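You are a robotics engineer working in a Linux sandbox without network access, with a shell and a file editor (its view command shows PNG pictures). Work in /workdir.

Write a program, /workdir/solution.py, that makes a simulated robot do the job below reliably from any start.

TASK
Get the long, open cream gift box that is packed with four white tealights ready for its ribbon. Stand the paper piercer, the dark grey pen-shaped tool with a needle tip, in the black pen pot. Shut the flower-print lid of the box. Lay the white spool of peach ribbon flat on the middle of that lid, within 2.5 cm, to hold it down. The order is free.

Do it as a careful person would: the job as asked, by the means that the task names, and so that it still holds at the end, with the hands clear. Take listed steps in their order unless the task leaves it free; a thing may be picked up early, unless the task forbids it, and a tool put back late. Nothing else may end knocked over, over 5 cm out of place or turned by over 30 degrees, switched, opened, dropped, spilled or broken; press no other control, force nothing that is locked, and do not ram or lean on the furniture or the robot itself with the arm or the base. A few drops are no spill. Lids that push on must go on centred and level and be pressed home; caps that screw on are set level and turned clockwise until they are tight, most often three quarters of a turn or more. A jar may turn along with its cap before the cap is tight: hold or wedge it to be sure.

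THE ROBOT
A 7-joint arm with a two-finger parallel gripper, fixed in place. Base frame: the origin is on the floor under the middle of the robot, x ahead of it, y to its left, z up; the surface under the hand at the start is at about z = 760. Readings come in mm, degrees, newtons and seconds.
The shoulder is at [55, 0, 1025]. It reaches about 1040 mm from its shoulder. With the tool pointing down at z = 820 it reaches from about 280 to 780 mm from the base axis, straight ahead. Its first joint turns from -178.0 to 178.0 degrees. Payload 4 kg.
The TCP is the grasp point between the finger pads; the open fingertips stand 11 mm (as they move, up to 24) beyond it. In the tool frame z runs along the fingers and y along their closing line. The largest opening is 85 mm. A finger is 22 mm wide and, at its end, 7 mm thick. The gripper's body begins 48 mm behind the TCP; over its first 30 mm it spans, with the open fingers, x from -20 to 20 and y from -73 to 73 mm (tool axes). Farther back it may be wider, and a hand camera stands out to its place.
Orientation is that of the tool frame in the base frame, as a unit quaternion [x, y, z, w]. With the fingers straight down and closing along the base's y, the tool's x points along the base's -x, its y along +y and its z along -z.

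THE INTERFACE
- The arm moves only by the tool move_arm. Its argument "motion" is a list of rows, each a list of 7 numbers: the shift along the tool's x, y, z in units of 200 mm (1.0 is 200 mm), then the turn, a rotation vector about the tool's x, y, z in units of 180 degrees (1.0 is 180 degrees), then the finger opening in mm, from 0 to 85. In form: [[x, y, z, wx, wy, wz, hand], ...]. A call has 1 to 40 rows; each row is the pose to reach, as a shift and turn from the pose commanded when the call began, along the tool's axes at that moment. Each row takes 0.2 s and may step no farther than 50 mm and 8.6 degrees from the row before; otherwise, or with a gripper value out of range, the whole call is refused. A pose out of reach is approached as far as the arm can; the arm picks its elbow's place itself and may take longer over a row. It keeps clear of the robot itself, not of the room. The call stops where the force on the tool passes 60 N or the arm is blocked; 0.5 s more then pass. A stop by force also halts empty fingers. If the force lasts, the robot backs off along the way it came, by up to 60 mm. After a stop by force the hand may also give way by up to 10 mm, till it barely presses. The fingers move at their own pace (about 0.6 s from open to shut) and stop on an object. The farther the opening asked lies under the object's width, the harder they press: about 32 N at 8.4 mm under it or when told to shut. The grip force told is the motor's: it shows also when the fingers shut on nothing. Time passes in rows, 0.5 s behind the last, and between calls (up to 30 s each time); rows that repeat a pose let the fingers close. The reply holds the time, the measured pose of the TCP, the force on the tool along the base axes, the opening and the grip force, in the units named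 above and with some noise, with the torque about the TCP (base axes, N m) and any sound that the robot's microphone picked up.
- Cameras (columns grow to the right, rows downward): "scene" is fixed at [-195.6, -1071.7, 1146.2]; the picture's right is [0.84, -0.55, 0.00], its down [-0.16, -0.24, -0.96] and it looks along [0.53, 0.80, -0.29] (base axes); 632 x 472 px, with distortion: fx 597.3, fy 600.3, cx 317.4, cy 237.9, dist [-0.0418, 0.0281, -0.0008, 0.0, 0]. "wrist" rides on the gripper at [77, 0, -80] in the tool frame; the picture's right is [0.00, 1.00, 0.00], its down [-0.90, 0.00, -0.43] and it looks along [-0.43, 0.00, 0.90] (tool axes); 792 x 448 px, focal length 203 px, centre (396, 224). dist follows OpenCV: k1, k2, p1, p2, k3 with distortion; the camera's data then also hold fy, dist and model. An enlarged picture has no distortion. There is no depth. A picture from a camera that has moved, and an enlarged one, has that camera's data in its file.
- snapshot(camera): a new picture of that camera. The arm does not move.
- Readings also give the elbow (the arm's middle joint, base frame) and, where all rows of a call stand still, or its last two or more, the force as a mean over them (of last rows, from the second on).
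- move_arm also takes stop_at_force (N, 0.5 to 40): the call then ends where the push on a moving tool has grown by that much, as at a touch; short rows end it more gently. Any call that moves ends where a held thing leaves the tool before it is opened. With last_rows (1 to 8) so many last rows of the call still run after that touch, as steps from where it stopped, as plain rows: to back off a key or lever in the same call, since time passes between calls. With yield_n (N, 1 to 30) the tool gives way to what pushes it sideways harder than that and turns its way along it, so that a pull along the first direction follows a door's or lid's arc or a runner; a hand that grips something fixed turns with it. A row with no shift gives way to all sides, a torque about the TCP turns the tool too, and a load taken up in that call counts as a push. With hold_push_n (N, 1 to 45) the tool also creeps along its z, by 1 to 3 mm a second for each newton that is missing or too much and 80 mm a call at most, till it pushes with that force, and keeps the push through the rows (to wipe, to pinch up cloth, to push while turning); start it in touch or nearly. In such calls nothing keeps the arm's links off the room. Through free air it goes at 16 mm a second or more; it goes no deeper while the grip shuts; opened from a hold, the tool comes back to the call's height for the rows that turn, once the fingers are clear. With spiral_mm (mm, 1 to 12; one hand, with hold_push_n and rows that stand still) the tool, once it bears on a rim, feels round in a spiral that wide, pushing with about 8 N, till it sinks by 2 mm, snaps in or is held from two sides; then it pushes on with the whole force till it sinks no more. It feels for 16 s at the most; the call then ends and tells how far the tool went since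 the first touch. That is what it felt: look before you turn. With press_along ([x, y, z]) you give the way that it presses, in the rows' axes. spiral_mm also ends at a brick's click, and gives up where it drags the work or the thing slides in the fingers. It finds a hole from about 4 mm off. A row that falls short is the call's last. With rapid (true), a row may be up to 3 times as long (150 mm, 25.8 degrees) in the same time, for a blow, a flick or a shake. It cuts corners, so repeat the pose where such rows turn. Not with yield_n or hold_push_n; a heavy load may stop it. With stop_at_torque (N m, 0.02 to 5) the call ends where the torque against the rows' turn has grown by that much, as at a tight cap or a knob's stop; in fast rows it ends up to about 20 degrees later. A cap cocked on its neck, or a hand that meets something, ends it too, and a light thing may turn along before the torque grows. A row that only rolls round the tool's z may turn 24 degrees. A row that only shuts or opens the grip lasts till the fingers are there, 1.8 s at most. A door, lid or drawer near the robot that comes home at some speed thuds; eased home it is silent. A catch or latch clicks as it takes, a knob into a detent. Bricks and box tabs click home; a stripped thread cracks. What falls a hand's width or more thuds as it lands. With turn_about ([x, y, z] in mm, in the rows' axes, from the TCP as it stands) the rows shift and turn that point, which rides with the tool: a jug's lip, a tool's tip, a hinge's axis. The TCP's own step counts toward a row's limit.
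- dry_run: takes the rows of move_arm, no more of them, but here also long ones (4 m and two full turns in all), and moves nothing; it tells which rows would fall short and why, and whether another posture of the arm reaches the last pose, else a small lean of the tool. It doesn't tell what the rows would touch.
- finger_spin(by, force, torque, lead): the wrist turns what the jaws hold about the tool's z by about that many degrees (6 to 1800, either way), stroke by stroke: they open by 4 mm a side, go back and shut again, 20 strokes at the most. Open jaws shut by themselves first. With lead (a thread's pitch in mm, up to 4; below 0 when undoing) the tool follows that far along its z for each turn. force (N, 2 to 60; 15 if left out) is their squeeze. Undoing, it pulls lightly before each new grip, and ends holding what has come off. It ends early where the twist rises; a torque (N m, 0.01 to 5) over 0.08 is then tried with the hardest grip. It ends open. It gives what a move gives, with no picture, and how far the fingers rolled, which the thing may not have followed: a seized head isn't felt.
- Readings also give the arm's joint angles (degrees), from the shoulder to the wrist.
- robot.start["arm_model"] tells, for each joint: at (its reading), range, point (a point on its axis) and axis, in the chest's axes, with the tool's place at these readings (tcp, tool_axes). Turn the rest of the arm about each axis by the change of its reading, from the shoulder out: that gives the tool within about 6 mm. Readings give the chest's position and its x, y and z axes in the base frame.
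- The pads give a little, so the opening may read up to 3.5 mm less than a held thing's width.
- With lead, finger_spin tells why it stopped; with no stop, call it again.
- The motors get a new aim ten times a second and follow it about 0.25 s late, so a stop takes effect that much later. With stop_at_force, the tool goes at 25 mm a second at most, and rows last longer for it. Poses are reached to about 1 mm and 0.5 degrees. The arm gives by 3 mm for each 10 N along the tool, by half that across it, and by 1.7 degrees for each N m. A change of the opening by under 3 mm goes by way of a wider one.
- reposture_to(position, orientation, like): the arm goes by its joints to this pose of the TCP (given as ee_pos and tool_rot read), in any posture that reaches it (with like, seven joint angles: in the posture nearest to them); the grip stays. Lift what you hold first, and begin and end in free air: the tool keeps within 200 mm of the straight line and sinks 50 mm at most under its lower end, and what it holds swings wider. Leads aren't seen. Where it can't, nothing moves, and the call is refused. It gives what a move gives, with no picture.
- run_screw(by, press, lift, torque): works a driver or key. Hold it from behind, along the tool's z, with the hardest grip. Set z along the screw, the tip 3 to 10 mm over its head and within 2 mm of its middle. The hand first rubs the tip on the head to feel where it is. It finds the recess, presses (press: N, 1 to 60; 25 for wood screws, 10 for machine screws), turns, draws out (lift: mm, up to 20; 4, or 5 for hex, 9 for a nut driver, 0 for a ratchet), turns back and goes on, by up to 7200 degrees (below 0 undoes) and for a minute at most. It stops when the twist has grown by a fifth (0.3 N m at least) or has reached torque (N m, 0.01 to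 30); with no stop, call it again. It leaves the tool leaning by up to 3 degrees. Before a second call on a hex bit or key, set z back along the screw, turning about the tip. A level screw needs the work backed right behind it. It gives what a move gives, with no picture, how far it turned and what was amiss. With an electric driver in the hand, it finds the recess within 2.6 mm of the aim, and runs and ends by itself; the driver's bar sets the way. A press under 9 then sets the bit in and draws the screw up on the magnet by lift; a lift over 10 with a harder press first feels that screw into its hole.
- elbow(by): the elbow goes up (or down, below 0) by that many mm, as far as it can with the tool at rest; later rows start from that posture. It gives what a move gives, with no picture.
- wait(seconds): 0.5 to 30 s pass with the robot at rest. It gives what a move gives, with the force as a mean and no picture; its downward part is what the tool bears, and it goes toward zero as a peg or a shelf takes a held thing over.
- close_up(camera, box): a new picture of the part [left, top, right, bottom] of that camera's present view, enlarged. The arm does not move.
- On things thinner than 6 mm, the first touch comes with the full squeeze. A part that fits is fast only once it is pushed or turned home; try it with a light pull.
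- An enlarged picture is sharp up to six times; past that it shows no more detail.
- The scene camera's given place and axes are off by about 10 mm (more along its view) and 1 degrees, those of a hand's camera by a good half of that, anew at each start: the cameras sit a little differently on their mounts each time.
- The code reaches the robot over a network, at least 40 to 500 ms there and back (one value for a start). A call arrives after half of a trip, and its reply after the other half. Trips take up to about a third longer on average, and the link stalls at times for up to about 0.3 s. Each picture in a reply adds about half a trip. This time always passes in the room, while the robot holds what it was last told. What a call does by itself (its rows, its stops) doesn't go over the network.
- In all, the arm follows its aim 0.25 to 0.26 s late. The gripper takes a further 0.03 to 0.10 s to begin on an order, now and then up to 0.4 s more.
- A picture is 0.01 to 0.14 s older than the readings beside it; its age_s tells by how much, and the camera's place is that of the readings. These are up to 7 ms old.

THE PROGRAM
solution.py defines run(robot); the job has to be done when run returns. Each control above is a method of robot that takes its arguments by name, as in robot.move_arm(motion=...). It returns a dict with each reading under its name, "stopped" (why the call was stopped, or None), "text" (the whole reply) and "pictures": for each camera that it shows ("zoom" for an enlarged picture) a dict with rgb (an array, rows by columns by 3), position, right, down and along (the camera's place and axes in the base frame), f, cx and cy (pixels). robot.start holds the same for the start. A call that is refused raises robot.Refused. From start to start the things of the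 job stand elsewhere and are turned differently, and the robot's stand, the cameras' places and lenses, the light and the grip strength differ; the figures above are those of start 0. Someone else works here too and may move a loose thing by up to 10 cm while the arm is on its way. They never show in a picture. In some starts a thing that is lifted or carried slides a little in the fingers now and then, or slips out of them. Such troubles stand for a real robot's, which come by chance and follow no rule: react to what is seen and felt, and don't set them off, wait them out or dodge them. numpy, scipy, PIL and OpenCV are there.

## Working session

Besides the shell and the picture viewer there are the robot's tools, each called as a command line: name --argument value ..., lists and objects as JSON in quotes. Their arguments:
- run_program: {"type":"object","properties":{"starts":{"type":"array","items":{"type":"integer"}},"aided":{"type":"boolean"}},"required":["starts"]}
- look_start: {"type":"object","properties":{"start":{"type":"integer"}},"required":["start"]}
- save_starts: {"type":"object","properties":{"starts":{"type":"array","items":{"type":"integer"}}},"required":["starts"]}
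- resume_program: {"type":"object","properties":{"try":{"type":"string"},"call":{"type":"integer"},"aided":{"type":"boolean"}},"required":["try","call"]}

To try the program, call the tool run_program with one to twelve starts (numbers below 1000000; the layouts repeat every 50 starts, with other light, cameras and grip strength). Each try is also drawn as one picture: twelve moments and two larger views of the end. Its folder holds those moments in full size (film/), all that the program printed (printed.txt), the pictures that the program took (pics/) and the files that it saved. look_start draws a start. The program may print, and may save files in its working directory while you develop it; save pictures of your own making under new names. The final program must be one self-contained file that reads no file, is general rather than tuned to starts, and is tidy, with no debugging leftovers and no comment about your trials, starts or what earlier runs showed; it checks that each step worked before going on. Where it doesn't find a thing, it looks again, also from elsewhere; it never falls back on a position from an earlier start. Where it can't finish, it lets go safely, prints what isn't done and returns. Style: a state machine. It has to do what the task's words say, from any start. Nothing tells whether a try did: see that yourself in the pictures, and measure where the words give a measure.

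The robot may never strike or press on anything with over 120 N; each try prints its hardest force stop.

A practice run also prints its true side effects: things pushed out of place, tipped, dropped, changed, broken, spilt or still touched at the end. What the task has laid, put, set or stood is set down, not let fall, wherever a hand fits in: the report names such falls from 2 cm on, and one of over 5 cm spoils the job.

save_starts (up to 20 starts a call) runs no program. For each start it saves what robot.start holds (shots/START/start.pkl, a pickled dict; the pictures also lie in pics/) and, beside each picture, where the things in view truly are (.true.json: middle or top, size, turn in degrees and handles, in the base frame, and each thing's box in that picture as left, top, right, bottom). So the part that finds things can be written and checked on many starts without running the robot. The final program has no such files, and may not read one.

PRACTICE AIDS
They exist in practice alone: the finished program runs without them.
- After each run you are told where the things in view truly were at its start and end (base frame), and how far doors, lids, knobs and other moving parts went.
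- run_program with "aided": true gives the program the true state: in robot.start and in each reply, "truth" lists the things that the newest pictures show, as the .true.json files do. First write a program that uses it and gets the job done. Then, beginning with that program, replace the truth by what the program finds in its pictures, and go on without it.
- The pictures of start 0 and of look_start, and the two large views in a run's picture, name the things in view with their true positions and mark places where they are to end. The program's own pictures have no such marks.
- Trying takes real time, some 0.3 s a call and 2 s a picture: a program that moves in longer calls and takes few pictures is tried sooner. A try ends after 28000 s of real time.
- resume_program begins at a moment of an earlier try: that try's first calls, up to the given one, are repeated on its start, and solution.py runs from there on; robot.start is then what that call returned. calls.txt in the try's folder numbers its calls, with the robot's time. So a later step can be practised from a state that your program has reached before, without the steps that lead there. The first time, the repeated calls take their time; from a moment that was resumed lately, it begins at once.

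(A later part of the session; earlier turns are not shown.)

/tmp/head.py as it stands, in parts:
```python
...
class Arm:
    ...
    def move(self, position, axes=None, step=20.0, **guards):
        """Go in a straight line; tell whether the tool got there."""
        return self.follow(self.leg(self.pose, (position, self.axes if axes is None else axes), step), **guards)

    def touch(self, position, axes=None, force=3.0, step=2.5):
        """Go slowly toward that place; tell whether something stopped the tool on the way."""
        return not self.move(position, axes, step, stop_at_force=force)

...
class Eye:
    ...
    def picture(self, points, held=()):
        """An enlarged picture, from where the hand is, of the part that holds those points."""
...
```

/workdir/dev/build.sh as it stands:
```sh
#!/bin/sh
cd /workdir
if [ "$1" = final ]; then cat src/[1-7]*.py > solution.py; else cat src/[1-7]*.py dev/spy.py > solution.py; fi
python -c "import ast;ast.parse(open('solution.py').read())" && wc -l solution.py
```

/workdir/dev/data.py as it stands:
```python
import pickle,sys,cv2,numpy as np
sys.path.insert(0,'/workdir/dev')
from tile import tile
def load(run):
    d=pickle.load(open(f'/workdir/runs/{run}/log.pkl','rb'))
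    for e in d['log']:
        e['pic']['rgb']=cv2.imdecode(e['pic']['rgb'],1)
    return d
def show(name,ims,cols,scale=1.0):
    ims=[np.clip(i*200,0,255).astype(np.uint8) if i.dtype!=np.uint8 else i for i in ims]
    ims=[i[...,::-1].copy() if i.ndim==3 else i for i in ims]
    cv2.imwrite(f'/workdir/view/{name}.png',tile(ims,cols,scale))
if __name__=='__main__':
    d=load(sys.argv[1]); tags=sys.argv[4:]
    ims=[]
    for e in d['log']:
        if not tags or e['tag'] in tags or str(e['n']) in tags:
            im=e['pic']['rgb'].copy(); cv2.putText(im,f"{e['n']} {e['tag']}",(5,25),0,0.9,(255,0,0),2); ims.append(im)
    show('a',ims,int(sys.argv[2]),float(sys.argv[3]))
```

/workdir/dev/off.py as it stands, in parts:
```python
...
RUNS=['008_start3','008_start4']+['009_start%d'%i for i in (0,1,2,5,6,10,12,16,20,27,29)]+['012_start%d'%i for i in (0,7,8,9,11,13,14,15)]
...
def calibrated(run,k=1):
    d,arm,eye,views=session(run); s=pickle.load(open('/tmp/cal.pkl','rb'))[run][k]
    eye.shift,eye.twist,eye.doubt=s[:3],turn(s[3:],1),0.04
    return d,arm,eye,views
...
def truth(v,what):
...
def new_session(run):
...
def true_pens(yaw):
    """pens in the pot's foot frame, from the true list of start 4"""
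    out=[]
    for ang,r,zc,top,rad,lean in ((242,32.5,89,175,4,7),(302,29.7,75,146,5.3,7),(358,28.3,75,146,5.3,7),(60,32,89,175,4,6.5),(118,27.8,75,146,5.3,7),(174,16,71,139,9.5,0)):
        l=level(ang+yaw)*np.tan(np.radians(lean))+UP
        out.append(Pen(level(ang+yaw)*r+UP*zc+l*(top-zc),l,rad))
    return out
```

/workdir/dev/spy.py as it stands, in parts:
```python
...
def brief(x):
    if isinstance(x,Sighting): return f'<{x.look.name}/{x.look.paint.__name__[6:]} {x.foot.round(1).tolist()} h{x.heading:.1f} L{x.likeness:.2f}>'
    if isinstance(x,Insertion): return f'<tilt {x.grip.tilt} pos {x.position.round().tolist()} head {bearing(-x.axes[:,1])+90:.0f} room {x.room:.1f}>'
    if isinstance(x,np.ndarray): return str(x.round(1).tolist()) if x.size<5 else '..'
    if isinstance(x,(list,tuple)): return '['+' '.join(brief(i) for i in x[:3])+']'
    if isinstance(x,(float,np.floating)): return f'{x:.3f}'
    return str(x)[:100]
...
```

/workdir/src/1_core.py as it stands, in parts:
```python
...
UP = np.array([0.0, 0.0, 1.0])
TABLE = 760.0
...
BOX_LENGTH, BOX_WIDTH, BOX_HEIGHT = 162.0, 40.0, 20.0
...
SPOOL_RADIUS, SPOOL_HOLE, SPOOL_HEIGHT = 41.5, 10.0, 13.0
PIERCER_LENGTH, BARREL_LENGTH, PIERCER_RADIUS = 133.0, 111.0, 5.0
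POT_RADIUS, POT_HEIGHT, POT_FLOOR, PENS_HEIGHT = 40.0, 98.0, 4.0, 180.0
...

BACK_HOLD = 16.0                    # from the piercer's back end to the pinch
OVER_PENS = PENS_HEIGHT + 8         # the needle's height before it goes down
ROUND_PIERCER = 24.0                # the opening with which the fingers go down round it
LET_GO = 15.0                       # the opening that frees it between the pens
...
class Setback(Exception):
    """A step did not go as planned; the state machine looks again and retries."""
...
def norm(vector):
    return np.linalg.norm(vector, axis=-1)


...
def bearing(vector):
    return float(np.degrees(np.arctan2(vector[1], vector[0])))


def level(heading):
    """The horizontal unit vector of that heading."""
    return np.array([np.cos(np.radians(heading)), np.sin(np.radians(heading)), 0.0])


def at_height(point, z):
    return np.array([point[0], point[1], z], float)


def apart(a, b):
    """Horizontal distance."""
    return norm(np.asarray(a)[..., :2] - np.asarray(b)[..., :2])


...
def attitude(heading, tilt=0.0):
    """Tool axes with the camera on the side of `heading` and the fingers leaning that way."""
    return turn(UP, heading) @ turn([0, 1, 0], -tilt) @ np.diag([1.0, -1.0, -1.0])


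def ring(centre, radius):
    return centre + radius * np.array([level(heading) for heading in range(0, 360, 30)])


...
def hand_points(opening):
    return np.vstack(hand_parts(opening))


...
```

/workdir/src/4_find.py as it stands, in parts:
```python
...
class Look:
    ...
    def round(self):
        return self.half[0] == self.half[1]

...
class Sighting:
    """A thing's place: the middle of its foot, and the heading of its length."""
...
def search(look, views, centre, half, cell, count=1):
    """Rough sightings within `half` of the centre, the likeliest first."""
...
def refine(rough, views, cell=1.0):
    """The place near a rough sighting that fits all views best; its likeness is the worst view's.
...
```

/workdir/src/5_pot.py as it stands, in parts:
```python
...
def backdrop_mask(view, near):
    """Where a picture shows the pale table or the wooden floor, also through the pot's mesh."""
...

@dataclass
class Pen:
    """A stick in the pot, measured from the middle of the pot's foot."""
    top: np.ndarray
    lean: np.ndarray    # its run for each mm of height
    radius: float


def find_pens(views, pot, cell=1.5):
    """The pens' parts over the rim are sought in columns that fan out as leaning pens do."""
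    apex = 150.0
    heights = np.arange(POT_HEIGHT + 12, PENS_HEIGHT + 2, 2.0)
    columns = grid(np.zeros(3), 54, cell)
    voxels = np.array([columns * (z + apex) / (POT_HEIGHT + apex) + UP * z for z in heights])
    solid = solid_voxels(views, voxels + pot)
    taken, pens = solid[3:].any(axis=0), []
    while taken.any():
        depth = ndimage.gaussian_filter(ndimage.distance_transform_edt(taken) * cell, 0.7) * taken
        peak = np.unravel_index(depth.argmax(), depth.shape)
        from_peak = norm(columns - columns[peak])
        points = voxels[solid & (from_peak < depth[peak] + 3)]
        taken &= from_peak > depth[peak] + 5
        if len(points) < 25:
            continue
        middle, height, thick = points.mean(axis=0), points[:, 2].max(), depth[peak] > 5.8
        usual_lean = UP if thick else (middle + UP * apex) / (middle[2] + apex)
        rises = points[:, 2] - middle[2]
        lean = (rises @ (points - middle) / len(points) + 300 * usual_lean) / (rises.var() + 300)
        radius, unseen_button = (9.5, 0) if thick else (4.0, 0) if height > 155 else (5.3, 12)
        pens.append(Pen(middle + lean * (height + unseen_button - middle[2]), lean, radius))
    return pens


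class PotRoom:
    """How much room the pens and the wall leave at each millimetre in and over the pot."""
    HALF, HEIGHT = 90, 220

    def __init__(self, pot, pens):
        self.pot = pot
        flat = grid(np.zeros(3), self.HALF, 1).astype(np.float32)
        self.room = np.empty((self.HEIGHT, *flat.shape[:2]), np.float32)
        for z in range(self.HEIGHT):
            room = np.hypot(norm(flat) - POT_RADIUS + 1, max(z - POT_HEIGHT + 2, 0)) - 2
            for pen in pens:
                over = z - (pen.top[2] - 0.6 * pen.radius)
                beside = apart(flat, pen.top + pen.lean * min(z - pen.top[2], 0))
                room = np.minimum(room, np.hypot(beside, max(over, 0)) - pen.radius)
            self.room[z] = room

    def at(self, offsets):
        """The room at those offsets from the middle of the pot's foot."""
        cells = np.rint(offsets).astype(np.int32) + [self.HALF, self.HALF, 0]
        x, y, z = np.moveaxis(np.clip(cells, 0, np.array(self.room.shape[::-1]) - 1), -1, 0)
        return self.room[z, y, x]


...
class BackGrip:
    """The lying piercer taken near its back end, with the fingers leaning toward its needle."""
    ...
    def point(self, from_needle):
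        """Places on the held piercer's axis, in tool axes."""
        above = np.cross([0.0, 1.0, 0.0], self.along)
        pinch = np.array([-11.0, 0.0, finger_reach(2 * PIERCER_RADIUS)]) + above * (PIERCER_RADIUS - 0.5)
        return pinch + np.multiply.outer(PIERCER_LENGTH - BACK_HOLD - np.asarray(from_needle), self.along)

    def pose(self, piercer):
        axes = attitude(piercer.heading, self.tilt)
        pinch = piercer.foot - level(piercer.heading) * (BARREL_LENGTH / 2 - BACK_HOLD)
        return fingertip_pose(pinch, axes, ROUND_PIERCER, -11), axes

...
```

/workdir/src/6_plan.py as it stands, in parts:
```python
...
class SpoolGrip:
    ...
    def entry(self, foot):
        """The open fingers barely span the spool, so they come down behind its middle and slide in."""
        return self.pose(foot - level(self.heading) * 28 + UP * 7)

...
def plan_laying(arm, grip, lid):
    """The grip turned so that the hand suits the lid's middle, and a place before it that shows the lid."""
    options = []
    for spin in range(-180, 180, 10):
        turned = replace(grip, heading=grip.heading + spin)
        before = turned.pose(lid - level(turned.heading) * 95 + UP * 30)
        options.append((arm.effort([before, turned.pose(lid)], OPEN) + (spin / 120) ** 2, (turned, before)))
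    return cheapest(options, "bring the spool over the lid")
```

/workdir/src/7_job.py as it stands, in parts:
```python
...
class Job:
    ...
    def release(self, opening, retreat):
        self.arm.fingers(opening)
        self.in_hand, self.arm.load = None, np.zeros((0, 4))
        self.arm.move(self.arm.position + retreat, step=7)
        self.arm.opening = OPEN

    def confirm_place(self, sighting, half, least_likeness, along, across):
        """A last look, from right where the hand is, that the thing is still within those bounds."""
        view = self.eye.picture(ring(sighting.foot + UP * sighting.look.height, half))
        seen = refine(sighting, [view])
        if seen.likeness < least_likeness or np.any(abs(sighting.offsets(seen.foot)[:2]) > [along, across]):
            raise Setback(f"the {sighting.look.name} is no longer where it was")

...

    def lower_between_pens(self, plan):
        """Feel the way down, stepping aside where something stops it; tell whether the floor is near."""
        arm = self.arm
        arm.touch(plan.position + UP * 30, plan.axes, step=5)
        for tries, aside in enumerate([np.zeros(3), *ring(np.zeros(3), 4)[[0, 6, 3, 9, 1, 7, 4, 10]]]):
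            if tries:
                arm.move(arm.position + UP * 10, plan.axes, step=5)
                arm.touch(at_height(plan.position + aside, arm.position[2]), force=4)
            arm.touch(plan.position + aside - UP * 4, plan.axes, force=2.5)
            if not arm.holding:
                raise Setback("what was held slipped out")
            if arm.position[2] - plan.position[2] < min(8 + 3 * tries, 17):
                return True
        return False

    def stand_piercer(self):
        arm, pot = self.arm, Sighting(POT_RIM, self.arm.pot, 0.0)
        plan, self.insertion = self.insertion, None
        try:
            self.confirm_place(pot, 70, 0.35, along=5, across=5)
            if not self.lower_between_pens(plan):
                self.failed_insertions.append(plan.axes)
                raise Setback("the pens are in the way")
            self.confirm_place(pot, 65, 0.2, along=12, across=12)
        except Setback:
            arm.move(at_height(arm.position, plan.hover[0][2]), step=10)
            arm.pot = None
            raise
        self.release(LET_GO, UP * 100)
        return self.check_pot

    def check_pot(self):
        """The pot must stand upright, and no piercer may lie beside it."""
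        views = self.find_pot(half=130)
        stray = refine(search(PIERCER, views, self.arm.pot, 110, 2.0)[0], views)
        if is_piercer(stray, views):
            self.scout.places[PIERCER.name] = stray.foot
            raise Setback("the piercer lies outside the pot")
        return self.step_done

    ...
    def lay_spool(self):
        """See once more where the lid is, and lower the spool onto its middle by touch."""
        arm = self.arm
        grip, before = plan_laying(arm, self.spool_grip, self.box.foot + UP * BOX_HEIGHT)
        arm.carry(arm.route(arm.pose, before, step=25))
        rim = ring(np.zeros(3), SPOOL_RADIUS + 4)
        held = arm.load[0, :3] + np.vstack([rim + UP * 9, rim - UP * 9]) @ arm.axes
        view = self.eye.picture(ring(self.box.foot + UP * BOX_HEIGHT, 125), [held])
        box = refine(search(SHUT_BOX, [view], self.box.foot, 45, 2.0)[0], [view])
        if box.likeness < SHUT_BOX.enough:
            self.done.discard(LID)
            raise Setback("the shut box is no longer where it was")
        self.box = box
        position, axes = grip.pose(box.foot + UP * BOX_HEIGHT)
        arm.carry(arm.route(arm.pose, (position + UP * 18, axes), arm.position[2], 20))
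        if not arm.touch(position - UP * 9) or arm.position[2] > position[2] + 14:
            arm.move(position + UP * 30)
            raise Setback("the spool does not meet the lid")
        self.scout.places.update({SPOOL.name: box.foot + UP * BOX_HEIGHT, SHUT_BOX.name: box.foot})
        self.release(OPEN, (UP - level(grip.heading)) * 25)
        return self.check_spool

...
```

```bash
cd /workdir && python - <<'E'
import re
def sub(path, old, new, count=1):
    s=open(path).read(); assert old in s, (path, old); open(path,'w').write(s.replace(old,new,count))
p='src/5_pot.py'
s=open(p).read()
i=s.index('@dataclass\nclass Insertion')
s=s[:i]+'''@dataclass
class Insertion:
    """The needle's place and the tool's axes as the fingers let go; they come from straight above."""
    grip: BackGrip
    needle: np.ndarray
    axes: np.ndarray
    room: float

    @property
    def position(self):
        return self.needle - self.axes @ self.grip.point(0)

    @property
    def hover(self):
        return self.position + UP * (TABLE + OVER_PENS - self.needle[2]), self.axes


def plan_insertions(arm, pens, grips):
    """Ways into the pot, the best first: as deep as the hand can go and still keep clear of the pens."""
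    hand = hand_points(LET_GO)
    hand = hand[hand[:, 2] > -85]
    stations = np.arange(0.0, PIERCER_LENGTH, 4.0)
    radii = np.concatenate([np.zeros(len(hand)), np.interp(stations, [0, 21, 22, 45], [0.5, 0.5, 3, 5]) - 2])
    spots = np.array([(x, y, POT_FLOOR + z) for x, y, z in product(range(-12, 13, 3), range(-12, 13, 3), range(3, 36, 4))
                      if np.hypot(x, y) <= 12], np.float32)
    plans = []
    for grip, heading, lean in product(grips, range(0, 360, 10), (-5, 0, 5, 10)):
        axes = attitude(heading, grip.tilt - 90 + lean)
        position = pens.pot - axes @ grip.point(0)
        strain = max(arm.strain(position + UP * z, axes) for z in (POT_FLOOR + 15, 100, OVER_PENS))
        if strain == np.inf:
            continue
        offsets = ((np.vstack([hand, grip.point(stations)]) - grip.point(0)) @ axes.T).astype(np.float32)
        near = pens.at(offsets + UP * 15) < 22
        room = (pens.at(offsets[near] + spots[:, None]) - radii[near]).min(axis=1)
        merit = np.minimum(room, PEN_CLEARANCE) - 0.1 * spots[:, 2] - 0.02 * norm(spots[:, :2]) - 0.3 * strain
        best = merit.argmax()
        plan = Insertion(grip, pens.pot + spots[best], axes, room[best])
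        if arm.strain(*plan.hover) < np.inf:
            plans.append((merit[best], plan))
    return [plan for _, plan in sorted(plans, key=lambda entry: -entry[0])]
'''
s=s.replace('''    """How much room the pens and the wall leave at each millimetre in and over the pot."""''','''    """How much room the pens and the wall leave on the way down to each millimetre of the pot."""''')
s=s.replace('''            self.room[z] = room
''','''            self.room[z] = room
        self.room = np.minimum.accumulate(self.room[::-1])[::-1]
''')
open(p,'w').write(s)
sub('src/1_core.py','BACK_HOLD = 16.0 ','BACK_HOLD = 15.0 ')
sub('src/1_core.py','ROUND_PIERCER = 24.0 ','PEN_CLEARANCE = 6.5                 # a leaning pen slips at a light touch\nROUND_PIERCER = 24.0 ')
p='src/7_job.py'
s=open(p).read()
i=s.index('    def lower_between_pens'); j=s.index('    def check_pot')
s=s[:i]+'''    def stand_piercer(self):
        """Lower it between the pens as far as the hand fits in, and let go."""
        arm, pot = self.arm, Sighting(POT_RIM, self.arm.pot, 0.0)
        plan, self.insertion = self.insertion, None
        try:
            self.confirm_place(pot, 70, 0.33, along=5, across=5)
            if arm.touch(plan.position + UP * 15, plan.axes, step=4) or arm.touch(plan.position, plan.axes, step=1.5):
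                arm.move(arm.position + UP * 3)
            if not arm.holding:
                raise Setback("what was held slipped out")
            if plan.needle[2] + arm.position[2] - plan.position[2] > TABLE + POT_FLOOR + 40:
                self.failed_insertions.append(plan.axes)
                raise Setback("the pens are in the way")
            self.confirm_place(pot, 65, 0.2, along=12, across=12)
        except Setback:
            arm.move(at_height(arm.position, plan.hover[0][2]), step=10)
            arm.pot = None
            raise
        self.release(LET_GO, UP * 90)
        return self.check_pot

'''+s[j:]
s=s.replace('''        rim = ring(np.zeros(3), SPOOL_RADIUS + 4)
        held = arm.load[0, :3] + np.vstack([rim + UP * 9, rim - UP * 9]) @ arm.axes
        view = self.eye.picture(ring(self.box.foot + UP * BOX_HEIGHT, 125), [held])
        box = refine(search(SHUT_BOX, [view], self.box.foot, 45, 2.0)[0], [view])
        if box.likeness < SHUT_BOX.enough:
''','''        rim = ring(np.zeros(3), SPOOL_RADIUS + 4)
        held = arm.load[0, :3] + np.vstack([rim + UP * 9, rim - UP * 9]) @ attitude(0, grip.tilt)
        box = refine(self.box, [self.eye.picture(ring(self.box.foot + UP * BOX_HEIGHT, 110), [held])])
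        if box.likeness < SHUT_BOX.enough or apart(box.foot, self.box.foot) > 8:
''')
s=s.replace('''        self.box = box
        position, axes = grip.pose(box.foot + UP * BOX_HEIGHT)
''','''        lid = self.box.foot + UP * BOX_HEIGHT
        position, axes = grip.pose(lid)
''')
s=s.replace('''self.scout.places.update({SPOOL.name: box.foot + UP * BOX_HEIGHT, SHUT_BOX.name: box.foot})''','''self.scout.places[SPOOL.name] = lid''')
open(p,'w').write(s)
sub('src/6_plan.py','''        before = turned.pose(lid - level(turned.heading) * 95 + UP * 30)
''','''        before = replace(turned, tilt=max(grip.tilt, 25)).pose(lid - level(turned.heading) * 120 + UP * 45)
''')
sub('src/6_plan.py','and a place before it that shows the lid."""','and a pose before it that shows the lid."""')
sub('dev/spy.py',"f'<tilt {x.grip.tilt} pos {x.position.round().tolist()} head","f'<tilt {x.grip.tilt} needle {x.needle.round().tolist()} lean {np.degrees(np.arccos(-(x.axes@x.grip.along)[2])):.0f} head")
E
cat > /tmp/u2.py <<'E'
import sys; sys.path.insert(0,'/workdir/dev')
from off import *
import time
def true_room(plan,pot,yaw):
    room=PotRoom(pot,true_pens(yaw)); hand=hand_points(LET_GO)
    return room.at(hand@plan.axes.T+plan.position-pot).min(), room.at(plan.grip.point(np.arange(30,133.))@plan.axes.T+plan.position-pot).min()-5
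for run in (['018_start4','018_start1']+RUNS)[int(sys.argv[1])::2]:
    if run[:3]=='018':
        yaw,pot={'018_start4':(-80,[202,-361,760.]),'018_start1':(13,[91,-441,760.])}[run]; pot=np.array(pot)
        d,arm,eye,views=new_session(run); vs=views('measure_pot'); vs=vs[:1]+vs[3:]
    else:
        d,arm,eye,views=calibrated(run); vs=views('pot'); pot=truth(vs[-1],'pot').foot; yaw=vs[-1].e['known']['pen pot']['yaw']
    arm.pot=p=at_height(refine(Sighting(POT_RIM,pot,0),vs).foot,760)
    t=time.time(); pens=find_pens(vs,p); x=plan_insertions(arm,PotRoom(p,pens),(BackGrip(60),BackGrip(50)))[0]
    print(run,len(pens),(p-pot)[:2].round(1),'tilt',x.grip.tilt,'needle',(x.needle-p).round(),f'lean {np.degrees(np.arccos(-(x.axes@x.grip.along)[2])):.0f} head {(bearing(-x.axes[:,1])-90-yaw)%360:.0f} room {x.room:.1f} true',np.round(true_room(x,pot,yaw),1),f'strain {arm.strain(*x.hover):.1f} {time.time()-t:.1f}s',flush=True)
E
ls /tmp/cal.pkl; (OMP_NUM_THREADS=1 timeout 500 python /tmp/u2.py 0 > /tmp/o0 2>&1 & OMP_NUM_THREADS=1 timeout 500 python /tmp/u2.py 1 > /tmp/o1 2>&1; wait); cat /tmp/o0 /tmp/o1
```

```text
/tmp/cal.pkl
018_start4 6 [0.5 1.3] tilt 60 needle [-6. -6. 35.] lean 0 head 300 room 6.5 true [6.3 7. ] strain 0.5 5.1s
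008_start3 7 [ 1.  -0.6] tilt 60 needle [ 3. -6. 31.] lean 5 head 194 room 6.7 true [5.9 6.6] strain 2.0 4.3s
009_start0 6 [-1.  -0.5] tilt 60 needle [ 0.  0. 27.] lean 10 head 182 room 6.5 true [4.1 5.9] strain 0.4 5.0s
009_start2 7 [-1.3 -0.7] tilt 60 needle [ 3.  0. 39.] lean 5 head 2 room 7.1 true [8.2 4.1] strain 1.6 3.6s
009_start6 6 [-0.6 -1.6] tilt 60 needle [-6. -6. 31.] lean 5 head 190 room 6.4 true [5.2 3.7] strain 1.0 5.1s
009_start12 6 [ 0.  -0.5] tilt 60 needle [-6.  3. 35.] lean 5 head 154 room 6.7 true [7.5 9.7] strain 0.8 4.8s
009_start20 8 [-0.6  1.1] tilt 60 needle [ 6. -6. 35.] lean 5 head 183 room 6.5 true [4.1 6.8] strain 1.3 5.5s
009_start29 6 [0.1 1.9] tilt 60 needle [ 0.  0. 31.] lean 10 head 179 room 6.6 true [6.6 4.8] strain 0.3 5.0s
012_start7 7 [-0.3 -0.9] tilt 60 needle [-3.  3. 35.] lean 10 head 162 room 7.0 true [5.8 5.5] strain 0.7 5.0s
012_start9 7 [1. 1.] tilt 60 needle [-3. -6. 35.] lean 0 head 338 room 6.5 true [8.4 4.6] strain 1.3 3.9s
012_start13 8 [-1.1 -0.6] tilt 60 needle [ 9.  0. 31.] lean 5 head 193 room 6.3 true [6.4 5.5] strain 0.7 5.3s
012_start15 9 [-1.2  0.8] tilt 50 needle [-9. -3.  7.] lean 5 head 292 room 1.5 true [-0.3  1.9] strain 0.7 5.4s
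018_start1 7 [-0.5  1.9] tilt 60 needle [ 0.  3. 31.] lean 10 head 177 room 6.6 true [4.3 6.4] strain 0.5 5.7s
008_start4 7 [ 0.4 -0.3] tilt 60 needle [  0. -12.  35.] lean 5 head 330 room 6.5 true [8.7 5.9] strain 0.4 5.3s
009_start1 8 [-0.5  1.3] tilt 60 needle [ 0.  0. 31.] lean 10 head 187 room 6.4 true [4.8 6. ] strain 0.5 5.6s
009_start5 8 [1.2 0.5] tilt 60 needle [ 0.  0. 31.] lean 10 head 185 room 6.5 true [8.  6.5] strain 0.7 5.3s
009_start10 6 [-0.4  1. ] tilt 60 needle [ 3. -9. 31.] lean 5 head 190 room 6.1 true [6.4 5.1] strain 1.5 4.8s
009_start16 8 [-1.3 -0. ] tilt 60 needle [-6.  0. 31.] lean 0 head 355 room 6.9 true [5.5 7.8] strain 1.2 4.7s
009_start27 6 [ 0.8 -0.7] tilt 60 needle [ 0.  0. 31.] lean 10 head 183 room 6.9 true [6.5 5.3] strain 0.5 5.0s
012_start0 6 [-1.  -0.8] tilt 60 needle [ 0.  0. 27.] lean 10 head 182 room 6.5 true [4.  5.9] strain 0.4 4.9s
012_start8 7 [-0.8  0.7] tilt 60 needle [ 0.  0. 27.] lean 10 head 183 room 6.1 true [5.6 5.8] strain 0.7 5.0s
012_start11 6 [0.9 1. ] tilt 60 needle [ 0.  0. 31.] lean 10 head 185 room 6.7 true [5.2 5.9] strain 1.0 4.4s
012_start14 6 [0.6 1.2] tilt 60 needle [ 3.  0. 31.] lean 10 head 122 room 6.2 true [6.4 3.8] strain 0.8 4.7s
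```

```bash
cd /workdir && cat > /tmp/u3.py <<'E'
import sys; sys.path.insert(0,'/workdir/dev')
from off import *
for run in ['012_start15','009_start2','009_start20','012_start13']:
    d,arm,eye,views=calibrated(run); vs=views('pot'); pot=truth(vs[-1],'pot').foot; yaw=vs[-1].e['known']['pen pot']['yaw']
    p=at_height(refine(Sighting(POT_RIM,pot,0),vs).foot,760); print(run)
    for pen in sorted(find_pens(vs,p),key=lambda q:(bearing(q.top)-yaw)%360): print('  est r',round(norm(pen.top[:2])),'z',pen.top[2].round(),pen.lean.round(2),pen.radius,round((bearing(pen.top)-yaw)%360))
    if run=='012_start15':
        show('a',[v.colour for v in vs]+[backdrop_mask(v,pot+UP*130) for v in vs],4,0.4)
E
OMP_NUM_THREADS=1 timeout 500 python /tmp/u3.py
```

```text
012_start15
  est r 43 z 172.0 [ 0.07 -0.12  1.  ] 4.0 60
  est r 11 z 142.0 [ 0.03 -0.01  1.  ] 5.3 114
  est r 34 z 146.0 [0.11 0.   1.  ] 5.3 118
  est r 16 z 142.0 [0.05 0.01 1.  ] 5.3 129
  est r 0 z 152.0 [-0.  0.  1.] 5.3 167
  est r 15 z 146.0 [-0.01  0.04  1.  ] 9.5 169
  est r 44 z 176.0 [-0.06  0.12  1.  ] 4.0 241
  est r 37 z 148.0 [-0.13  0.02  1.  ] 5.3 298
  est r 35 z 150.0 [-0.06 -0.08  1.  ] 5.3 360
009_start2
  est r 37 z 146.0 [0.02 0.12 1.  ] 5.3 1
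  est r 37 z 142.0 [-0.08  0.1   1.  ] 5.3 47
  est r 43 z 174.0 [-0.11  0.09  1.  ] 4.0 60
  est r 33 z 148.0 [-0.1  -0.03  1.  ] 5.3 117
  est r 15 z 150.0 [-0.02  0.06  1.  ] 9.5 170
  est r 44 z 174.0 [ 0.1  -0.09  1.  ] 4.0 242
  est r 37 z 146.0 [0.11 0.04 1.  ] 5.3 299
009_start20
  est r 35 z 148.0 [ 0.07 -0.08  1.  ] 5.3 1
  est r 43 z 174.0 [0.14 0.02 1.  ] 4.0 61
  est r 32 z 144.0 [0.05 0.11 1.  ] 5.3 120
  est r 31 z 132.0 [0.02 0.11 1.  ] 5.3 136
  est r 16 z 150.0 [-0.02  0.05  1.  ] 9.5 169
  est r 43 z 174.0 [-0.13 -0.01  1.  ] 4.0 240
  est r 24 z 134.0 [-0.04 -0.07  1.  ] 5.3 297
  est r 36 z 148.0 [-0.05 -0.1   1.  ] 5.3 299
012_start13
  est r 36 z 148.0 [ 0.11 -0.01  1.  ] 5.3 1
  est r 44 z 174.0 [0.09 0.11 1.  ] 4.0 61
  est r 35 z 138.0 [-0.    0.12  1.  ] 5.3 100
  est r 33 z 144.0 [-0.02  0.11  1.  ] 5.3 117
  est r 31 z 134.0 [-0.05  0.09  1.  ] 5.3 133
  est r 16 z 146.0 [-0.03  0.06  1.  ] 9.5 174
  est r 43 z 174.0 [-0.1  -0.11  1.  ] 4.0 241
  est r 36 z 148.0 [ 0.03 -0.11  1.  ] 5.3 300
```

View /workdir/view/a.png

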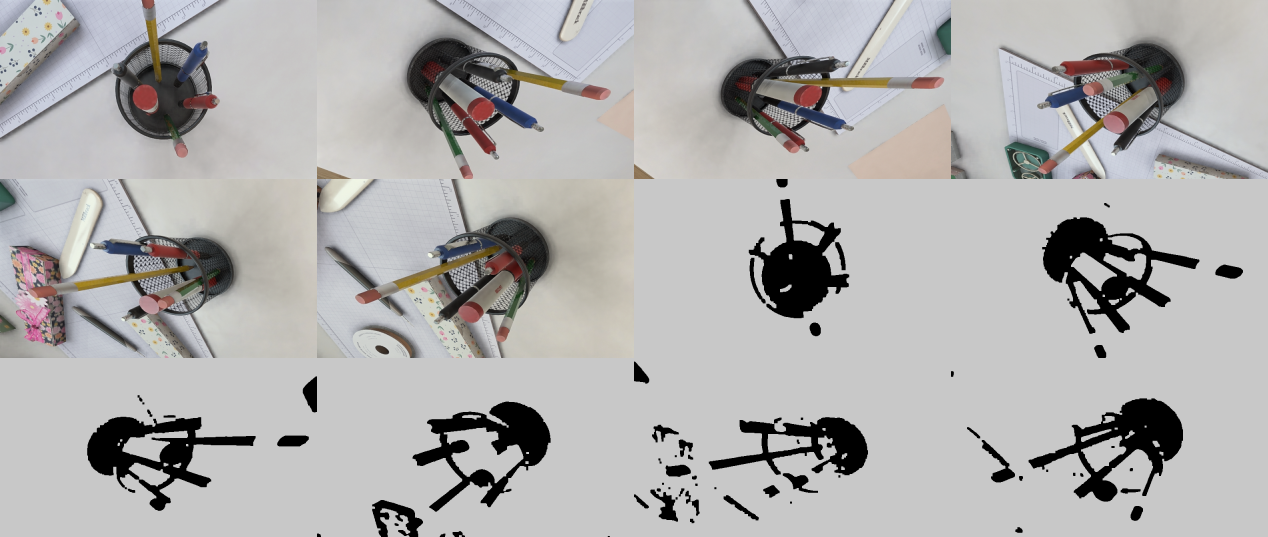

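```bash
cd /workdir && python - <<'E'
def sub(path, old, new, count=1):
    s=open(path).read(); assert old in s, (path, old); open(path,'w').write(s.replace(old,new,count))
p='src/5_pot.py'
sub(p,'''        middle, height, thick = points.mean(axis=0), points[:, 2].max(), depth[peak] > 5.8
''','''        middle, height = points.mean(axis=0), points[:, 2].max()
        off_rim = norm(middle[:2]) < POT_RADIUS - 15
        if off_rim and depth[peak] <= 5.8 and any(norm(pen.top[:2]) < POT_RADIUS - 15 for pen in pens):
            continue
        thick = off_rim or depth[peak] > 5.8
''')
sub(p,'''        radius, unseen_button = (9.5, 0) if thick else (4.0, 0) if height > 155 else (5.3, 12)
        pens.append(Pen(middle + lean * (height + unseen_button - middle[2]), lean, radius))
''','''        radius, to_top = (9.5, -5) if thick else (4.0, 2) if height > 155 else (5.3, 12)
        pens.append(Pen(middle + lean * (height + to_top - middle[2]), lean, radius))
''')
sub(p,'''    """The pens' parts over the rim are sought in columns that fan out as leaning pens do."""''','''    """The pens' parts over the rim are sought in columns that fan out as leaning pens do.

    Only a thick pen stands free of the rim. A ballpoint's bright button does not show.
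    """''')
sub(p,"merit = np.minimum(room, PEN_CLEARANCE) - 0.1 * spots[:, 2] - 0.02 * norm(spots[:, :2]) - 0.3 * strain","merit = np.minimum(room, PEN_CLEARANCE) - 0.05 * spots[:, 2] - 0.01 * norm(spots[:, :2]) - 0.2 * strain")
sub('src/1_core.py',"PEN_CLEARANCE = 6.5 ","PEN_CLEARANCE = 7.0 ")
E
(OMP_NUM_THREADS=1 timeout 500 python /tmp/u2.py 0 > /tmp/o0 2>&1 & OMP_NUM_THREADS=1 timeout 500 python /tmp/u2.py 1 > /tmp/o1 2>&1; wait); cat /tmp/o0 /tmp/o1
```

```text
018_start4 6 [0.5 1.3] tilt 60 needle [-3. -6. 35.] lean 5 head 140 room 7.2 true [5.7 8.6] strain 0.9 4.8s
008_start3 7 [ 1.  -0.6] tilt 50 needle [ 3. -3. 35.] lean 5 head 154 room 7.2 true [5.8 8. ] strain 1.1 3.9s
009_start0 6 [-1.  -0.5] tilt 60 needle [ 0.  0. 31.] lean 10 head 182 room 7.1 true [6.  5.9] strain 0.4 4.8s
009_start2 7 [-1.3 -0.7] tilt 60 needle [ 3.  0. 39.] lean 5 head 2 room 7.1 true [8.2 4.1] strain 1.6 3.5s
009_start6 6 [-0.6 -1.6] tilt 60 needle [-6.  6. 35.] lean 5 head 140 room 8.1 true [6.2 7.9] strain 0.5 4.7s
009_start12 6 [ 0.  -0.5] tilt 60 needle [-6. -3. 35.] lean 5 head 154 room 7.1 true [8.9 6.9] strain 0.8 4.4s
009_start20 7 [-0.6  1.1] tilt 60 needle [ 6. -6. 35.] lean 5 head 193 room 7.6 true [6.6 6.9] strain 1.1 4.9s
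009_start29 6 [0.1 1.9] tilt 60 needle [ 0.  0. 35.] lean 10 head 179 room 7.4 true [8.  5.4] strain 0.3 4.6s
012_start7 7 [-0.3 -0.9] tilt 60 needle [ 0.  6. 35.] lean 0 head 332 room 7.1 true [8.7 4.6] strain 0.7 4.8s
012_start9 6 [1. 1.] tilt 60 needle [-6. -3. 35.] lean 0 head 358 room 7.8 true [7.1 6.7] strain 1.7 3.8s
012_start13 8 [-1.1 -0.6] tilt 60 needle [ 6.  0. 35.] lean 5 head 203 room 7.3 true [7.1 8.2] strain 0.6 5.0s
012_start15 6 [-1.2  0.8] tilt 50 needle [-9.  3. 35.] lean 5 head 142 room 7.0 true [6.5 5.5] strain 0.7 4.7s
018_start1 7 [-0.5  1.9] tilt 60 needle [ 0.  0. 35.] lean 10 head 177 room 7.2 true [5.9 7. ] strain 0.5 5.0s
008_start4 7 [ 0.4 -0.3] tilt 60 needle [  0. -12.  35.] lean 5 head 330 room 7.0 true [8.7 5.9] strain 0.4 4.8s
009_start1 8 [-0.5  1.3] tilt 60 needle [ 0. -3. 35.] lean 10 head 197 room 7.3 true [6.2 5.6] strain 0.4 5.2s
009_start5 7 [1.2 0.5] tilt 60 needle [ 0.  0. 35.] lean 10 head 185 room 7.0 true [8.4 6.5] strain 0.7 4.7s
009_start10 6 [-0.4  1. ] tilt 60 needle [ 6. -6. 35.] lean 5 head 200 room 7.5 true [7.6 8.5] strain 1.2 4.3s
009_start16 7 [-1.3 -0. ] tilt 60 needle [-6.  0. 35.] lean 0 head 355 room 7.3 true [5.9 7.8] strain 1.2 4.1s
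009_start27 6 [ 0.8 -0.7] tilt 60 needle [ 0.  0. 31.] lean 10 head 183 room 6.9 true [6.5 5.3] strain 0.5 4.8s
012_start0 6 [-1.  -0.8] tilt 60 needle [ 0.  0. 31.] lean 10 head 182 room 7.2 true [5.9 5.9] strain 0.4 4.6s
012_start8 7 [-0.8  0.7] tilt 60 needle [ 6.  3. 35.] lean 5 head 193 room 7.2 true [7.5 8.1] strain 0.6 4.8s
012_start11 6 [0.9 1. ] tilt 60 needle [ 0.  0. 31.] lean 10 head 185 room 7.2 true [5.2 5.9] strain 1.0 4.2s
012_start14 6 [0.6 1.2] tilt 60 needle [ 0.  0. 35.] lean 10 head 122 room 7.5 true [7.3 6.3] strain 0.8 4.5s
```

```bash
cd /workdir && sh dev/build.sh && cat > dev/tr.sh <<'E'
#!/bin/sh
# short view of a trace: states, setbacks, stops, results
cut -c1-${W:-150} /workdir/runs/$1/trace.txt | grep -v ' pic$' | grep -E "${2:-^--|^!!|REFUSED|refine|plan_|weight|slip_mark|needle_end|calibrate|away}"
E
chmod +x dev/tr.sh
```

```text
1586 solution.py
```

run_program --starts '[0,3,4,5]'

```text
start 0: the program ran to its end; ended at 389 s after 169 calls; force stops 0; side effects: none; picture: runs/021_start0/film.png
truly, at the start (base frame, mm): paper piercer middle [401.0, -635.0, 770.0], turned -109.0 degrees; pen pot top [132.0, -406.0, 764.0], turned 58.0 degrees; flowered gift box lid middle [396.0, -547.0, 806.0], turned to 110.0 degrees (shut 0.0, open 135.0); peach ribbon spool middle [562.0, -467.0, 766.0], turned 44.0 degrees; pen middle [103.0, -404.0, 835.0], turned -7.0 degrees; pencil middle [117.0, -378.0, 849.0], turned -62.0 degrees; pencil middle [147.0, -434.0, 849.0], turned 120.0 degrees; marker pen middle [121.0, -419.0, 831.0], turned 164.0 degrees; pen middle [147.0, -383.0, 835.0], turned -121.0 degrees; pen middle [160.0, -406.0, 835.0], turned 177.0 degrees; pen pot middle [132.0, -406.0, 809.0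], turned 58.0 degrees
truly, at the end (base frame, mm): paper piercer middle [132.0, -385.0, 827.0], turned 91.0 degrees; pen pot top [132.0, -406.0, 764.0], turned 58.0 degrees; flowered gift box lid middle [372.0, -531.0, 784.0], turned to -0.0 degrees (shut 0.0, open 135.0); peach ribbon spool middle [375.0, -533.0, 791.0], turned 24.0 degrees; pencil middle [147.0, -434.0, 849.0], turned 121.0 degrees; pen middle [160.0, -406.0, 835.0], turned 177.0 degrees; pen middle [147.0, -382.0, 834.0], turned -114.0 degrees; pencil middle [117.0, -378.0, 849.0], turned -62.0 degrees; marker pen middle [121.0, -419.0, 831.0], turned 164.0 degrees; pen middle [103.0, -404.0, 835.0], turned -7.0 degrees; pen pot middle [132.0, -406.0, 809.0], turned 58.0 degrees; ribbon middle [376.0, -534.0, 791.0], its own corners [[375.0, -567.0, 796.0], [375.0, -567.0, 787.0], [412.0, -539.0, 787.0], [412.0, -540.0, 796.0]], 14% lying open; flowered gift box middle [374.0, -532.0, 774.0], turned -124.0 degrees; grid pad middle [369.0, -649.0, 762.0], turned -135.0 degrees; bone folder middle [264.0, -697.0, 768.0], turned 167.0 degrees
truly, parts that move: flowered gift box lid turns from 0 (shut) to 135 (open) degrees: 110 at the start, -0 to 110 on the way, -0 at the end
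While standing the piercer in the pot: what was held slipped out.
The box is ready for its ribbon.

start 3: the program ran to its end; ended at 289 s after 135 calls; force stops 0; side effects: none; picture: runs/021_start3/film.png
truly, at the start (base frame, mm): paper piercer middle [732.0, -166.0, 770.0], turned -64.0 degrees; pen pot top [489.0, -527.0, 764.0], turned -74.0 degrees; flowered gift box lid middle [667.0, -107.0, 806.0], turned to 110.0 degrees (shut 0.0, open 135.0); peach ribbon spool middle [770.0, -60.0, 771.0], turned -90.0 degrees; chipboard tag middle [615.0, 200.0, 761.0], turned -82.0 degrees; chipboard tag middle [690.0, 210.0, 761.0], turned -96.0 degrees; tealight middle [630.0, -56.0, 773.0], turned -90.0 degrees; tealight middle [638.0, -93.0, 773.0], turned -23.0 degrees; flowered gift box middle [641.0, -112.0, 774.0], turned -79.0 degrees; chipboard tag middle [765.0, 190.0, 761.0], turned -78.0 degrees; score board middle [650.0, 404.0, 767.0], turned -90.0 degrees; tealight middle [645.0, -131.0, 773.0], turned 44.0 degrees
truly, at the end (base frame, mm): paper piercer middle [491.0, -535.0, 820.0], turned -113.0 degrees; pen pot top [489.0, -527.0, 764.0], turned -74.0 degrees; flowered gift box lid middle [639.0, -113.0, 784.0], turned to -0.0 degrees (shut 0.0, open 135.0); peach ribbon spool middle [642.0, -110.0, 791.0], turned -142.0 degrees; ribbon middle [640.0, -109.0, 791.0], its own corners [[634.0, -77.0, 796.0], [634.0, -77.0, 787.0], [605.0, -112.0, 787.0], [605.0, -112.0, 796.0]], 14% lying open; flowered gift box middle [641.0, -112.0, 774.0], turned -79.0 degrees; grid pad middle [720.0, -198.0, 762.0], turned -90.0 degrees; bone folder middle [679.0, -307.0, 768.0], turned -148.0 degrees; finished gift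 middle [796.0, -242.0, 782.0], turned -132.0 degrees
truly, parts that move: flowered gift box lid turns from 0 (shut) to 135 (open) degrees: 110 at the start, -0 to 110 on the way, -0 at the end
The box is ready for its ribbon.

start 4: the program ran to its end; ended at 2270 s after 1043 calls; force stops 0; side effects: none; picture: runs/021_start4/film.png
truly, at the start (base frame, mm): paper piercer middle [365.0, -600.0, 770.0], turned -109.0 degrees; pen pot top [202.0, -361.0, 764.0], turned -80.0 degrees; flowered gift box lid middle [361.0, -512.0, 806.0], turned to 110.0 degrees (shut 0.0, open 135.0); peach ribbon spool middle [467.0, -551.0, 771.0], turned -135.0 degrees; pencil middle [171.0, -351.0, 849.0], turned -18.0 degrees; pen middle [180.0, -381.0, 835.0], turned 40.0 degrees; pen middle [206.0, -389.0, 835.0], turned 102.0 degrees; marker pen middle [201.0, -345.0, 831.0], turned 27.0 degrees; pencil middle [232.0, -372.0, 849.0], turned 161.0 degrees; pen middle [224.0, -344.0, 835.0], turned -144.0 degrees; pen pot middle [202.0, -361.0, 809.0], turned -80.0 degrees
truly, at the end (base frame, mm): paper piercer middle [180.0, -363.0, 828.0], turned 164.0 degrees; pen pot top [202.0, -361.0, 764.0], turned -80.0 degrees; flowered gift box lid middle [337.0, -496.0, 784.0], turned to -0.0 degrees (shut 0.0, open 135.0); peach ribbon spool middle [340.0, -496.0, 791.0], turned 166.0 degrees; pencil middle [232.0, -372.0, 849.0], turned 161.0 degrees; pen middle [206.0, -389.0, 835.0], turned 102.0 degrees; pen middle [224.0, -344.0, 835.0], turned -144.0 degrees; pencil middle [172.0, -351.0, 849.0], turned -21.0 degrees; pen middle [180.0, -381.0, 834.0], turned 40.0 degrees; marker pen middle [201.0, -345.0, 831.0], turned 27.0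 degrees; pen pot middle [202.0, -361.0, 809.0], turned -80.0 degrees; ribbon middle [340.0, -494.0, 791.0], its own corners [[362.0, -469.0, 796.0], [362.0, -469.0, 787.0], [316.0, -468.0, 787.0], [316.0, -468.0, 796.0]], 14% lying open; flowered gift box middle [339.0, -497.0, 774.0], turned -124.0 degrees; grid pad middle [334.0, -614.0, 762.0], turned -135.0 degrees; bone folder middle [228.0, -661.0, 768.0], turned 167.0 degrees; bead pot lid middle [578.0, -496.0, 784.0], turned -135.0 degrees
truly, parts that move: flowered gift box lid turns from 0 (shut) to 135 (open) degrees: 110 at the start, -0 to 110 on the way, -0 at the end; green gift box lid turns from 0 (shut) to 135 (open) degrees: -0 at the start, -0 to -0 on the way, -0 at the end; top desk pedestal drawer slides from 0 (shut) to 455 (open) mm: 0 at the start, 0 to 0 on the way, 0 at the end; press crank turns from 0 (shut) to 360 (open) degrees: -0 at the start, -0 to -0 on the way, -0 at the end
While standing the piercer in the pot: the piercer lies outside the pot.
While standing the piercer in the pot: the paper piercer was not found.
While standing the piercer in the pot: the paper piercer was not found.
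While standing the piercer in the pot: the paper piercer was not found.
While standing the piercer in the pot: the paper piercer was not found.
While standing the piercer in the pot: the paper piercer was not found.
While standing the piercer in the pot: the paper piercer was not found.
While standing the piercer in the pot: the paper piercer was not found.
While standing the piercer in the pot: the paper piercer was not found.
While standing the piercer in the pot: the paper piercer was not found.
While standing the piercer in the pot: the paper piercer was not found.
While standing the piercer in the pot: the paper piercer was not found.
While standing the piercer in the pot: the paper piercer was not found.
While standing the piercer in the pot: the paper piercer was not found.
While standing the piercer in the pot: the paper piercer was not found.
While standing the piercer in the pot: the paper piercer was not found.
Not done: standing the piercer in the pot.

start 5: the program ran to its end; ended at 395 s after 170 calls; force stops 0; side effects: none; picture: runs/021_start5/film.png
truly, at the start (base frame, mm): paper piercer middle [362.0, -594.0, 772.0], turned -108.0 degrees; pen pot top [128.0, -496.0, 764.0], turned 135.0 degrees; flowered gift box lid middle [356.0, -507.0, 807.0], turned to 112.9 degrees (shut 0.0, open 135.0); peach ribbon spool middle [551.0, -630.0, 766.0], turned 139.0 degrees; pencil middle [159.0, -487.0, 849.0], turned -163.0 degrees; pen middle [135.0, -468.0, 835.0], turned -105.0 degrees; pen middle [109.0, -475.0, 835.0], turned -43.0 degrees; tealight middle [366.0, -445.0, 774.0], turned -135.0 degrees; marker pen middle [138.0, -509.0, 831.0], turned -119.0 degrees; tealight middle [345.0, -477.0, 774.0], turned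 -67.0 degrees; pencil middle [97.0, -504.0, 849.0], turned 16.0 degrees; flowered gift box middle [333.0, -492.0, 775.0], turned -123.0 degrees; pen middle [120.0, -523.0, 835.0], turned 71.0 degrees; tealight middle [324.0, -509.0, 774.0], turned 0.0 degrees; pen pot middle [128.0, -496.0, 809.0], turned 135.0 degrees; tealight middle [303.0, -540.0, 774.0], turned 67.0 degrees
truly, at the end (base frame, mm): paper piercer middle [107.0, -490.0, 828.0], turned 172.0 degrees; pen pot top [128.0, -496.0, 764.0], turned 135.0 degrees; flowered gift box lid middle [337.0, -482.0, 784.0], turned to -0.0 degrees (shut 0.0, open 135.0); peach ribbon spool middle [342.0, -483.0, 791.0], turned -4.0 degrees; pencil middle [159.0, -487.0, 849.0], turned -163.0 degrees; pen middle [135.0, -468.0, 835.0], turned -105.0 degrees; pen middle [108.0, -476.0, 834.0], turned -38.0 degrees; marker pen middle [138.0, -509.0, 831.0], turned -119.0 degrees; pencil middle [97.0, -504.0, 849.0], turned 15.0 degrees; pen middle [120.0, -523.0, 835.0], turned 71.0 degrees; flowered gift box middle [340.0, -484.0, 774.0], turned -122.0 degrees; pen pot middle [128.0, -496.0, 809.0], turned 135.0 degrees; ribbon middle [448.0, -484.0, 779.0], its own corners [[325.0, -513.0, 796.0], [327.0, -514.0, 787.0], [665.0, -512.0, 765.0], [658.0, -512.0, 760.0]], 75% lying open; grid pad middle [340.0, -600.0, 762.0], turned -132.0 degrees; bone folder middle [238.0, -653.0, 768.0], turned 170.0 degrees; finished gift middle [367.0, -683.0, 782.0], turned -173.0 degrees
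truly, parts that move: flowered gift box lid turns from 0 (shut) to 135 (open) degrees: 112.9 at the start, -0 to 112.9 on the way, -0 at the end; green gift box lid turns from 0 (shut) to 135 (open) degrees: -0 at the start, -0 to -0 on the way, -0 at the end; punch lever turns from 0 (shut) to 20 (open) degrees: -0 at the start, -0 to -0 on the way, -0 at the end
While laying the spool on the lid: the shut box is no longer where it was.
The box is ready for its ribbon.
```

```bash
cd /workdir && dev/tr.sh 021_start4 '^--|^!!|search|refine|needle_end' | sed -n '/-- check_pot/,/-- recover/p' | head -12; echo; for s in 0 3 5; do echo == $s; W=130 dev/tr.sh 021_start$s '^!!|REFUSED|plan_ins|plan_sp|weight|slip_mark|pot_rim|away|shut_box|box_ends' | grep -v search; done
```

```text
-- check_pot
      search [<pen pot/pot_rim [201.1, -361.8, 756.8] h0.0 L0.40>] 0.0s
      refine <pen pot/pot_rim [201.4, -360.6, 758.8] h0.0 L0.46> 0.0s
      search [<pen pot/pot_foot [203.6, -361.8, 763.0] h0.0 L0.70> <pen pot/pot_foot [126.1, -176.8, 763.0] h0.0 L0.44>] 0.0s
      search [<pen pot/pot_rim [202.6, -358.8, 763.0] h0.0 L0.37>] 0.0s
      refine <pen pot/pot_rim [201.8, -360.8, 756.6] h0.0 L0.57> 0.1s
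      search [<paper piercer/piercer [335.8, -462.8, 760.0] h55.0 L0.74>] 0.7s
      refine <paper piercer/piercer [328.0, -458.7, 773.8] h55.8 L0.75> 0.1s
      needle_end [0.021 235.771] 0.0s
!! SETBACK the piercer lies outside the pot
-- recover

== 0
      refine <pen pot/pot_rim [131.2, -406.7, 761.6] h0.0 L0.67> 0.0s
      refine <gift box/shut_box [494.7, -475.8, 746.1] h81.3 L0.18> 0.2s
      refine <gift box/shut_box [374.2, -533.9, 762.7] h55.7 L0.71> 0.2s
      refine <pen pot/pot_rim [131.2, -406.7, 759.3] h0.0 L0.68> 0.1s
      refine <pen pot/pot_rim [131.1, -406.7, 760.0] h0.0 L0.48> 0.1s
      plan_insertions [<tilt 60 needle [131.0, -407.0, 791.0] lean 10 head 60 room 7.5> <tilt 60 needle [134.0, -407.0, 795.0] lea
      slip_mark 52 0.0s
      slip_mark 51 0.0s
!! SETBACK what was held slipped out
      slip_mark 43 0.0s
      slip_mark 44 0.0s
      slip_mark 42 0.0s
      refine <pen pot/pot_rim [131.1, -406.4, 760.0] h0.0 L0.53> 0.0s
      refine <pen pot/pot_rim [130.9, -406.2, 760.0] h0.0 L0.46> 0.0s
      refine <pen pot/pot_rim [131.3, -406.6, 759.3] h0.0 L0.66> 0.0s
      away_from_pad None 0.0s
      plan_spool_grip SpoolGrip(heading=260, tilt=0, twist=0.0, shift=0.0) 0.2s
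      weight 1.100 0.0s
      refine <gift box/shut_box [373.9, -533.7, 765.0] h55.9 L0.73> 0.1s
      refine <gift box/box_ends [374.3, -533.8, 762.7] h55.7 L0.68> 0.1s
== 3
      refine <pen pot/pot_rim [491.0, -527.5, 759.5] h0.0 L0.59> 0.0s
      refine <gift box/shut_box [682.2, -105.4, 762.3] h100.8 L0.41> 0.2s
      refine <gift box/shut_box [643.1, -112.8, 763.7] h100.8 L0.73> 0.2s
      refine <pen pot/pot_rim [490.7, -527.2, 759.7] h0.0 L0.64> 0.1s
      refine <pen pot/pot_rim [490.5, -527.6, 761.9] h0.0 L0.47> 0.1s
      plan_insertions [<tilt 60 needle [491.0, -534.0, 799.0] lean 5 head 260 room 7.4> <tilt 60 needle [488.0, -534.0, 799.0] lea
      slip_mark 53 0.0s
      slip_mark 52 0.0s
      slip_mark 52 0.0s
      refine <pen pot/pot_rim [489.6, -527.2, 760.0] h0.0 L0.61> 0.0s
      refine <pen pot/pot_rim [490.1, -526.9, 760.0] h0.0 L0.52> 0.0s
      refine <pen pot/pot_rim [490.7, -527.3, 759.5] h0.0 L0.63> 0.1s
      away_from_pad None 0.0s
      plan_spool_grip SpoolGrip(heading=340, tilt=5, twist=0.0, shift=0.0) 0.1s
      weight 0.400 0.0s
      refine <gift box/shut_box [643.1, -114.2, 765.0] h101.0 L0.71> 0.0s
      refine <gift box/box_ends [643.0, -112.7, 763.4] h100.8 L0.68> 0.1s
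== 5
      refine <pen pot/pot_rim [129.2, -495.6, 760.5] h0.0 L0.60> 0.0s
      refine <gift box/shut_box [367.4, -514.0, 762.8] h56.5 L0.40> 0.1s
      refine <gift box/shut_box [334.4, -492.9, 763.6] h56.5 L0.74> 0.2s
      refine <pen pot/pot_rim [129.3, -495.5, 760.5] h0.0 L0.60> 0.0s
      refine <pen pot/pot_rim [129.1, -495.6, 760.7] h0.0 L0.48> 0.1s
      plan_insertions [<tilt 60 needle [129.0, -496.0, 791.0] lean 10 head 140 room 7.0> <tilt 60 needle [132.0, -493.0, 795.0] le
      slip_mark 55 0.0s
      slip_mark 53 0.0s
      slip_mark 55 0.0s
      refine <pen pot/pot_rim [129.1, -495.5, 760.0] h0.0 L0.55> 0.0s
      refine <pen pot/pot_rim [128.6, -495.4, 760.0] h0.0 L0.51> 0.0s
      refine <pen pot/pot_rim [129.2, -495.5, 760.5] h0.0 L0.57> 0.1s
      away_from_pad [0.7, -0.7, 0.0] 0.0s
      plan_spool_grip SpoolGrip(heading=-29.00000000000002, tilt=30, twist=-67, shift=22) 0.7s
      weight 0.600 0.0s
      refine <gift box/shut_box [340.6, -483.6, 765.0] h58.4 L0.69> 0.1s
!! SETBACK the shut box is no longer where it was
      refine <gift box/shut_box [340.9, -483.8, 762.7] h58.4 L0.73> 0.2s
      away_from_pad None 0.0s
      plan_spool_grip SpoolGrip(heading=320, tilt=20, twist=0.0, shift=0.0) 0.1s
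      weight -0.000 0.0s
      refine <gift box/shut_box [341.2, -482.8, 765.0] h58.4 L0.70> 0.0s
      refine <gift box/box_ends [341.0, -484.0, 762.6] h58.3 L0.60> 0.1s
```

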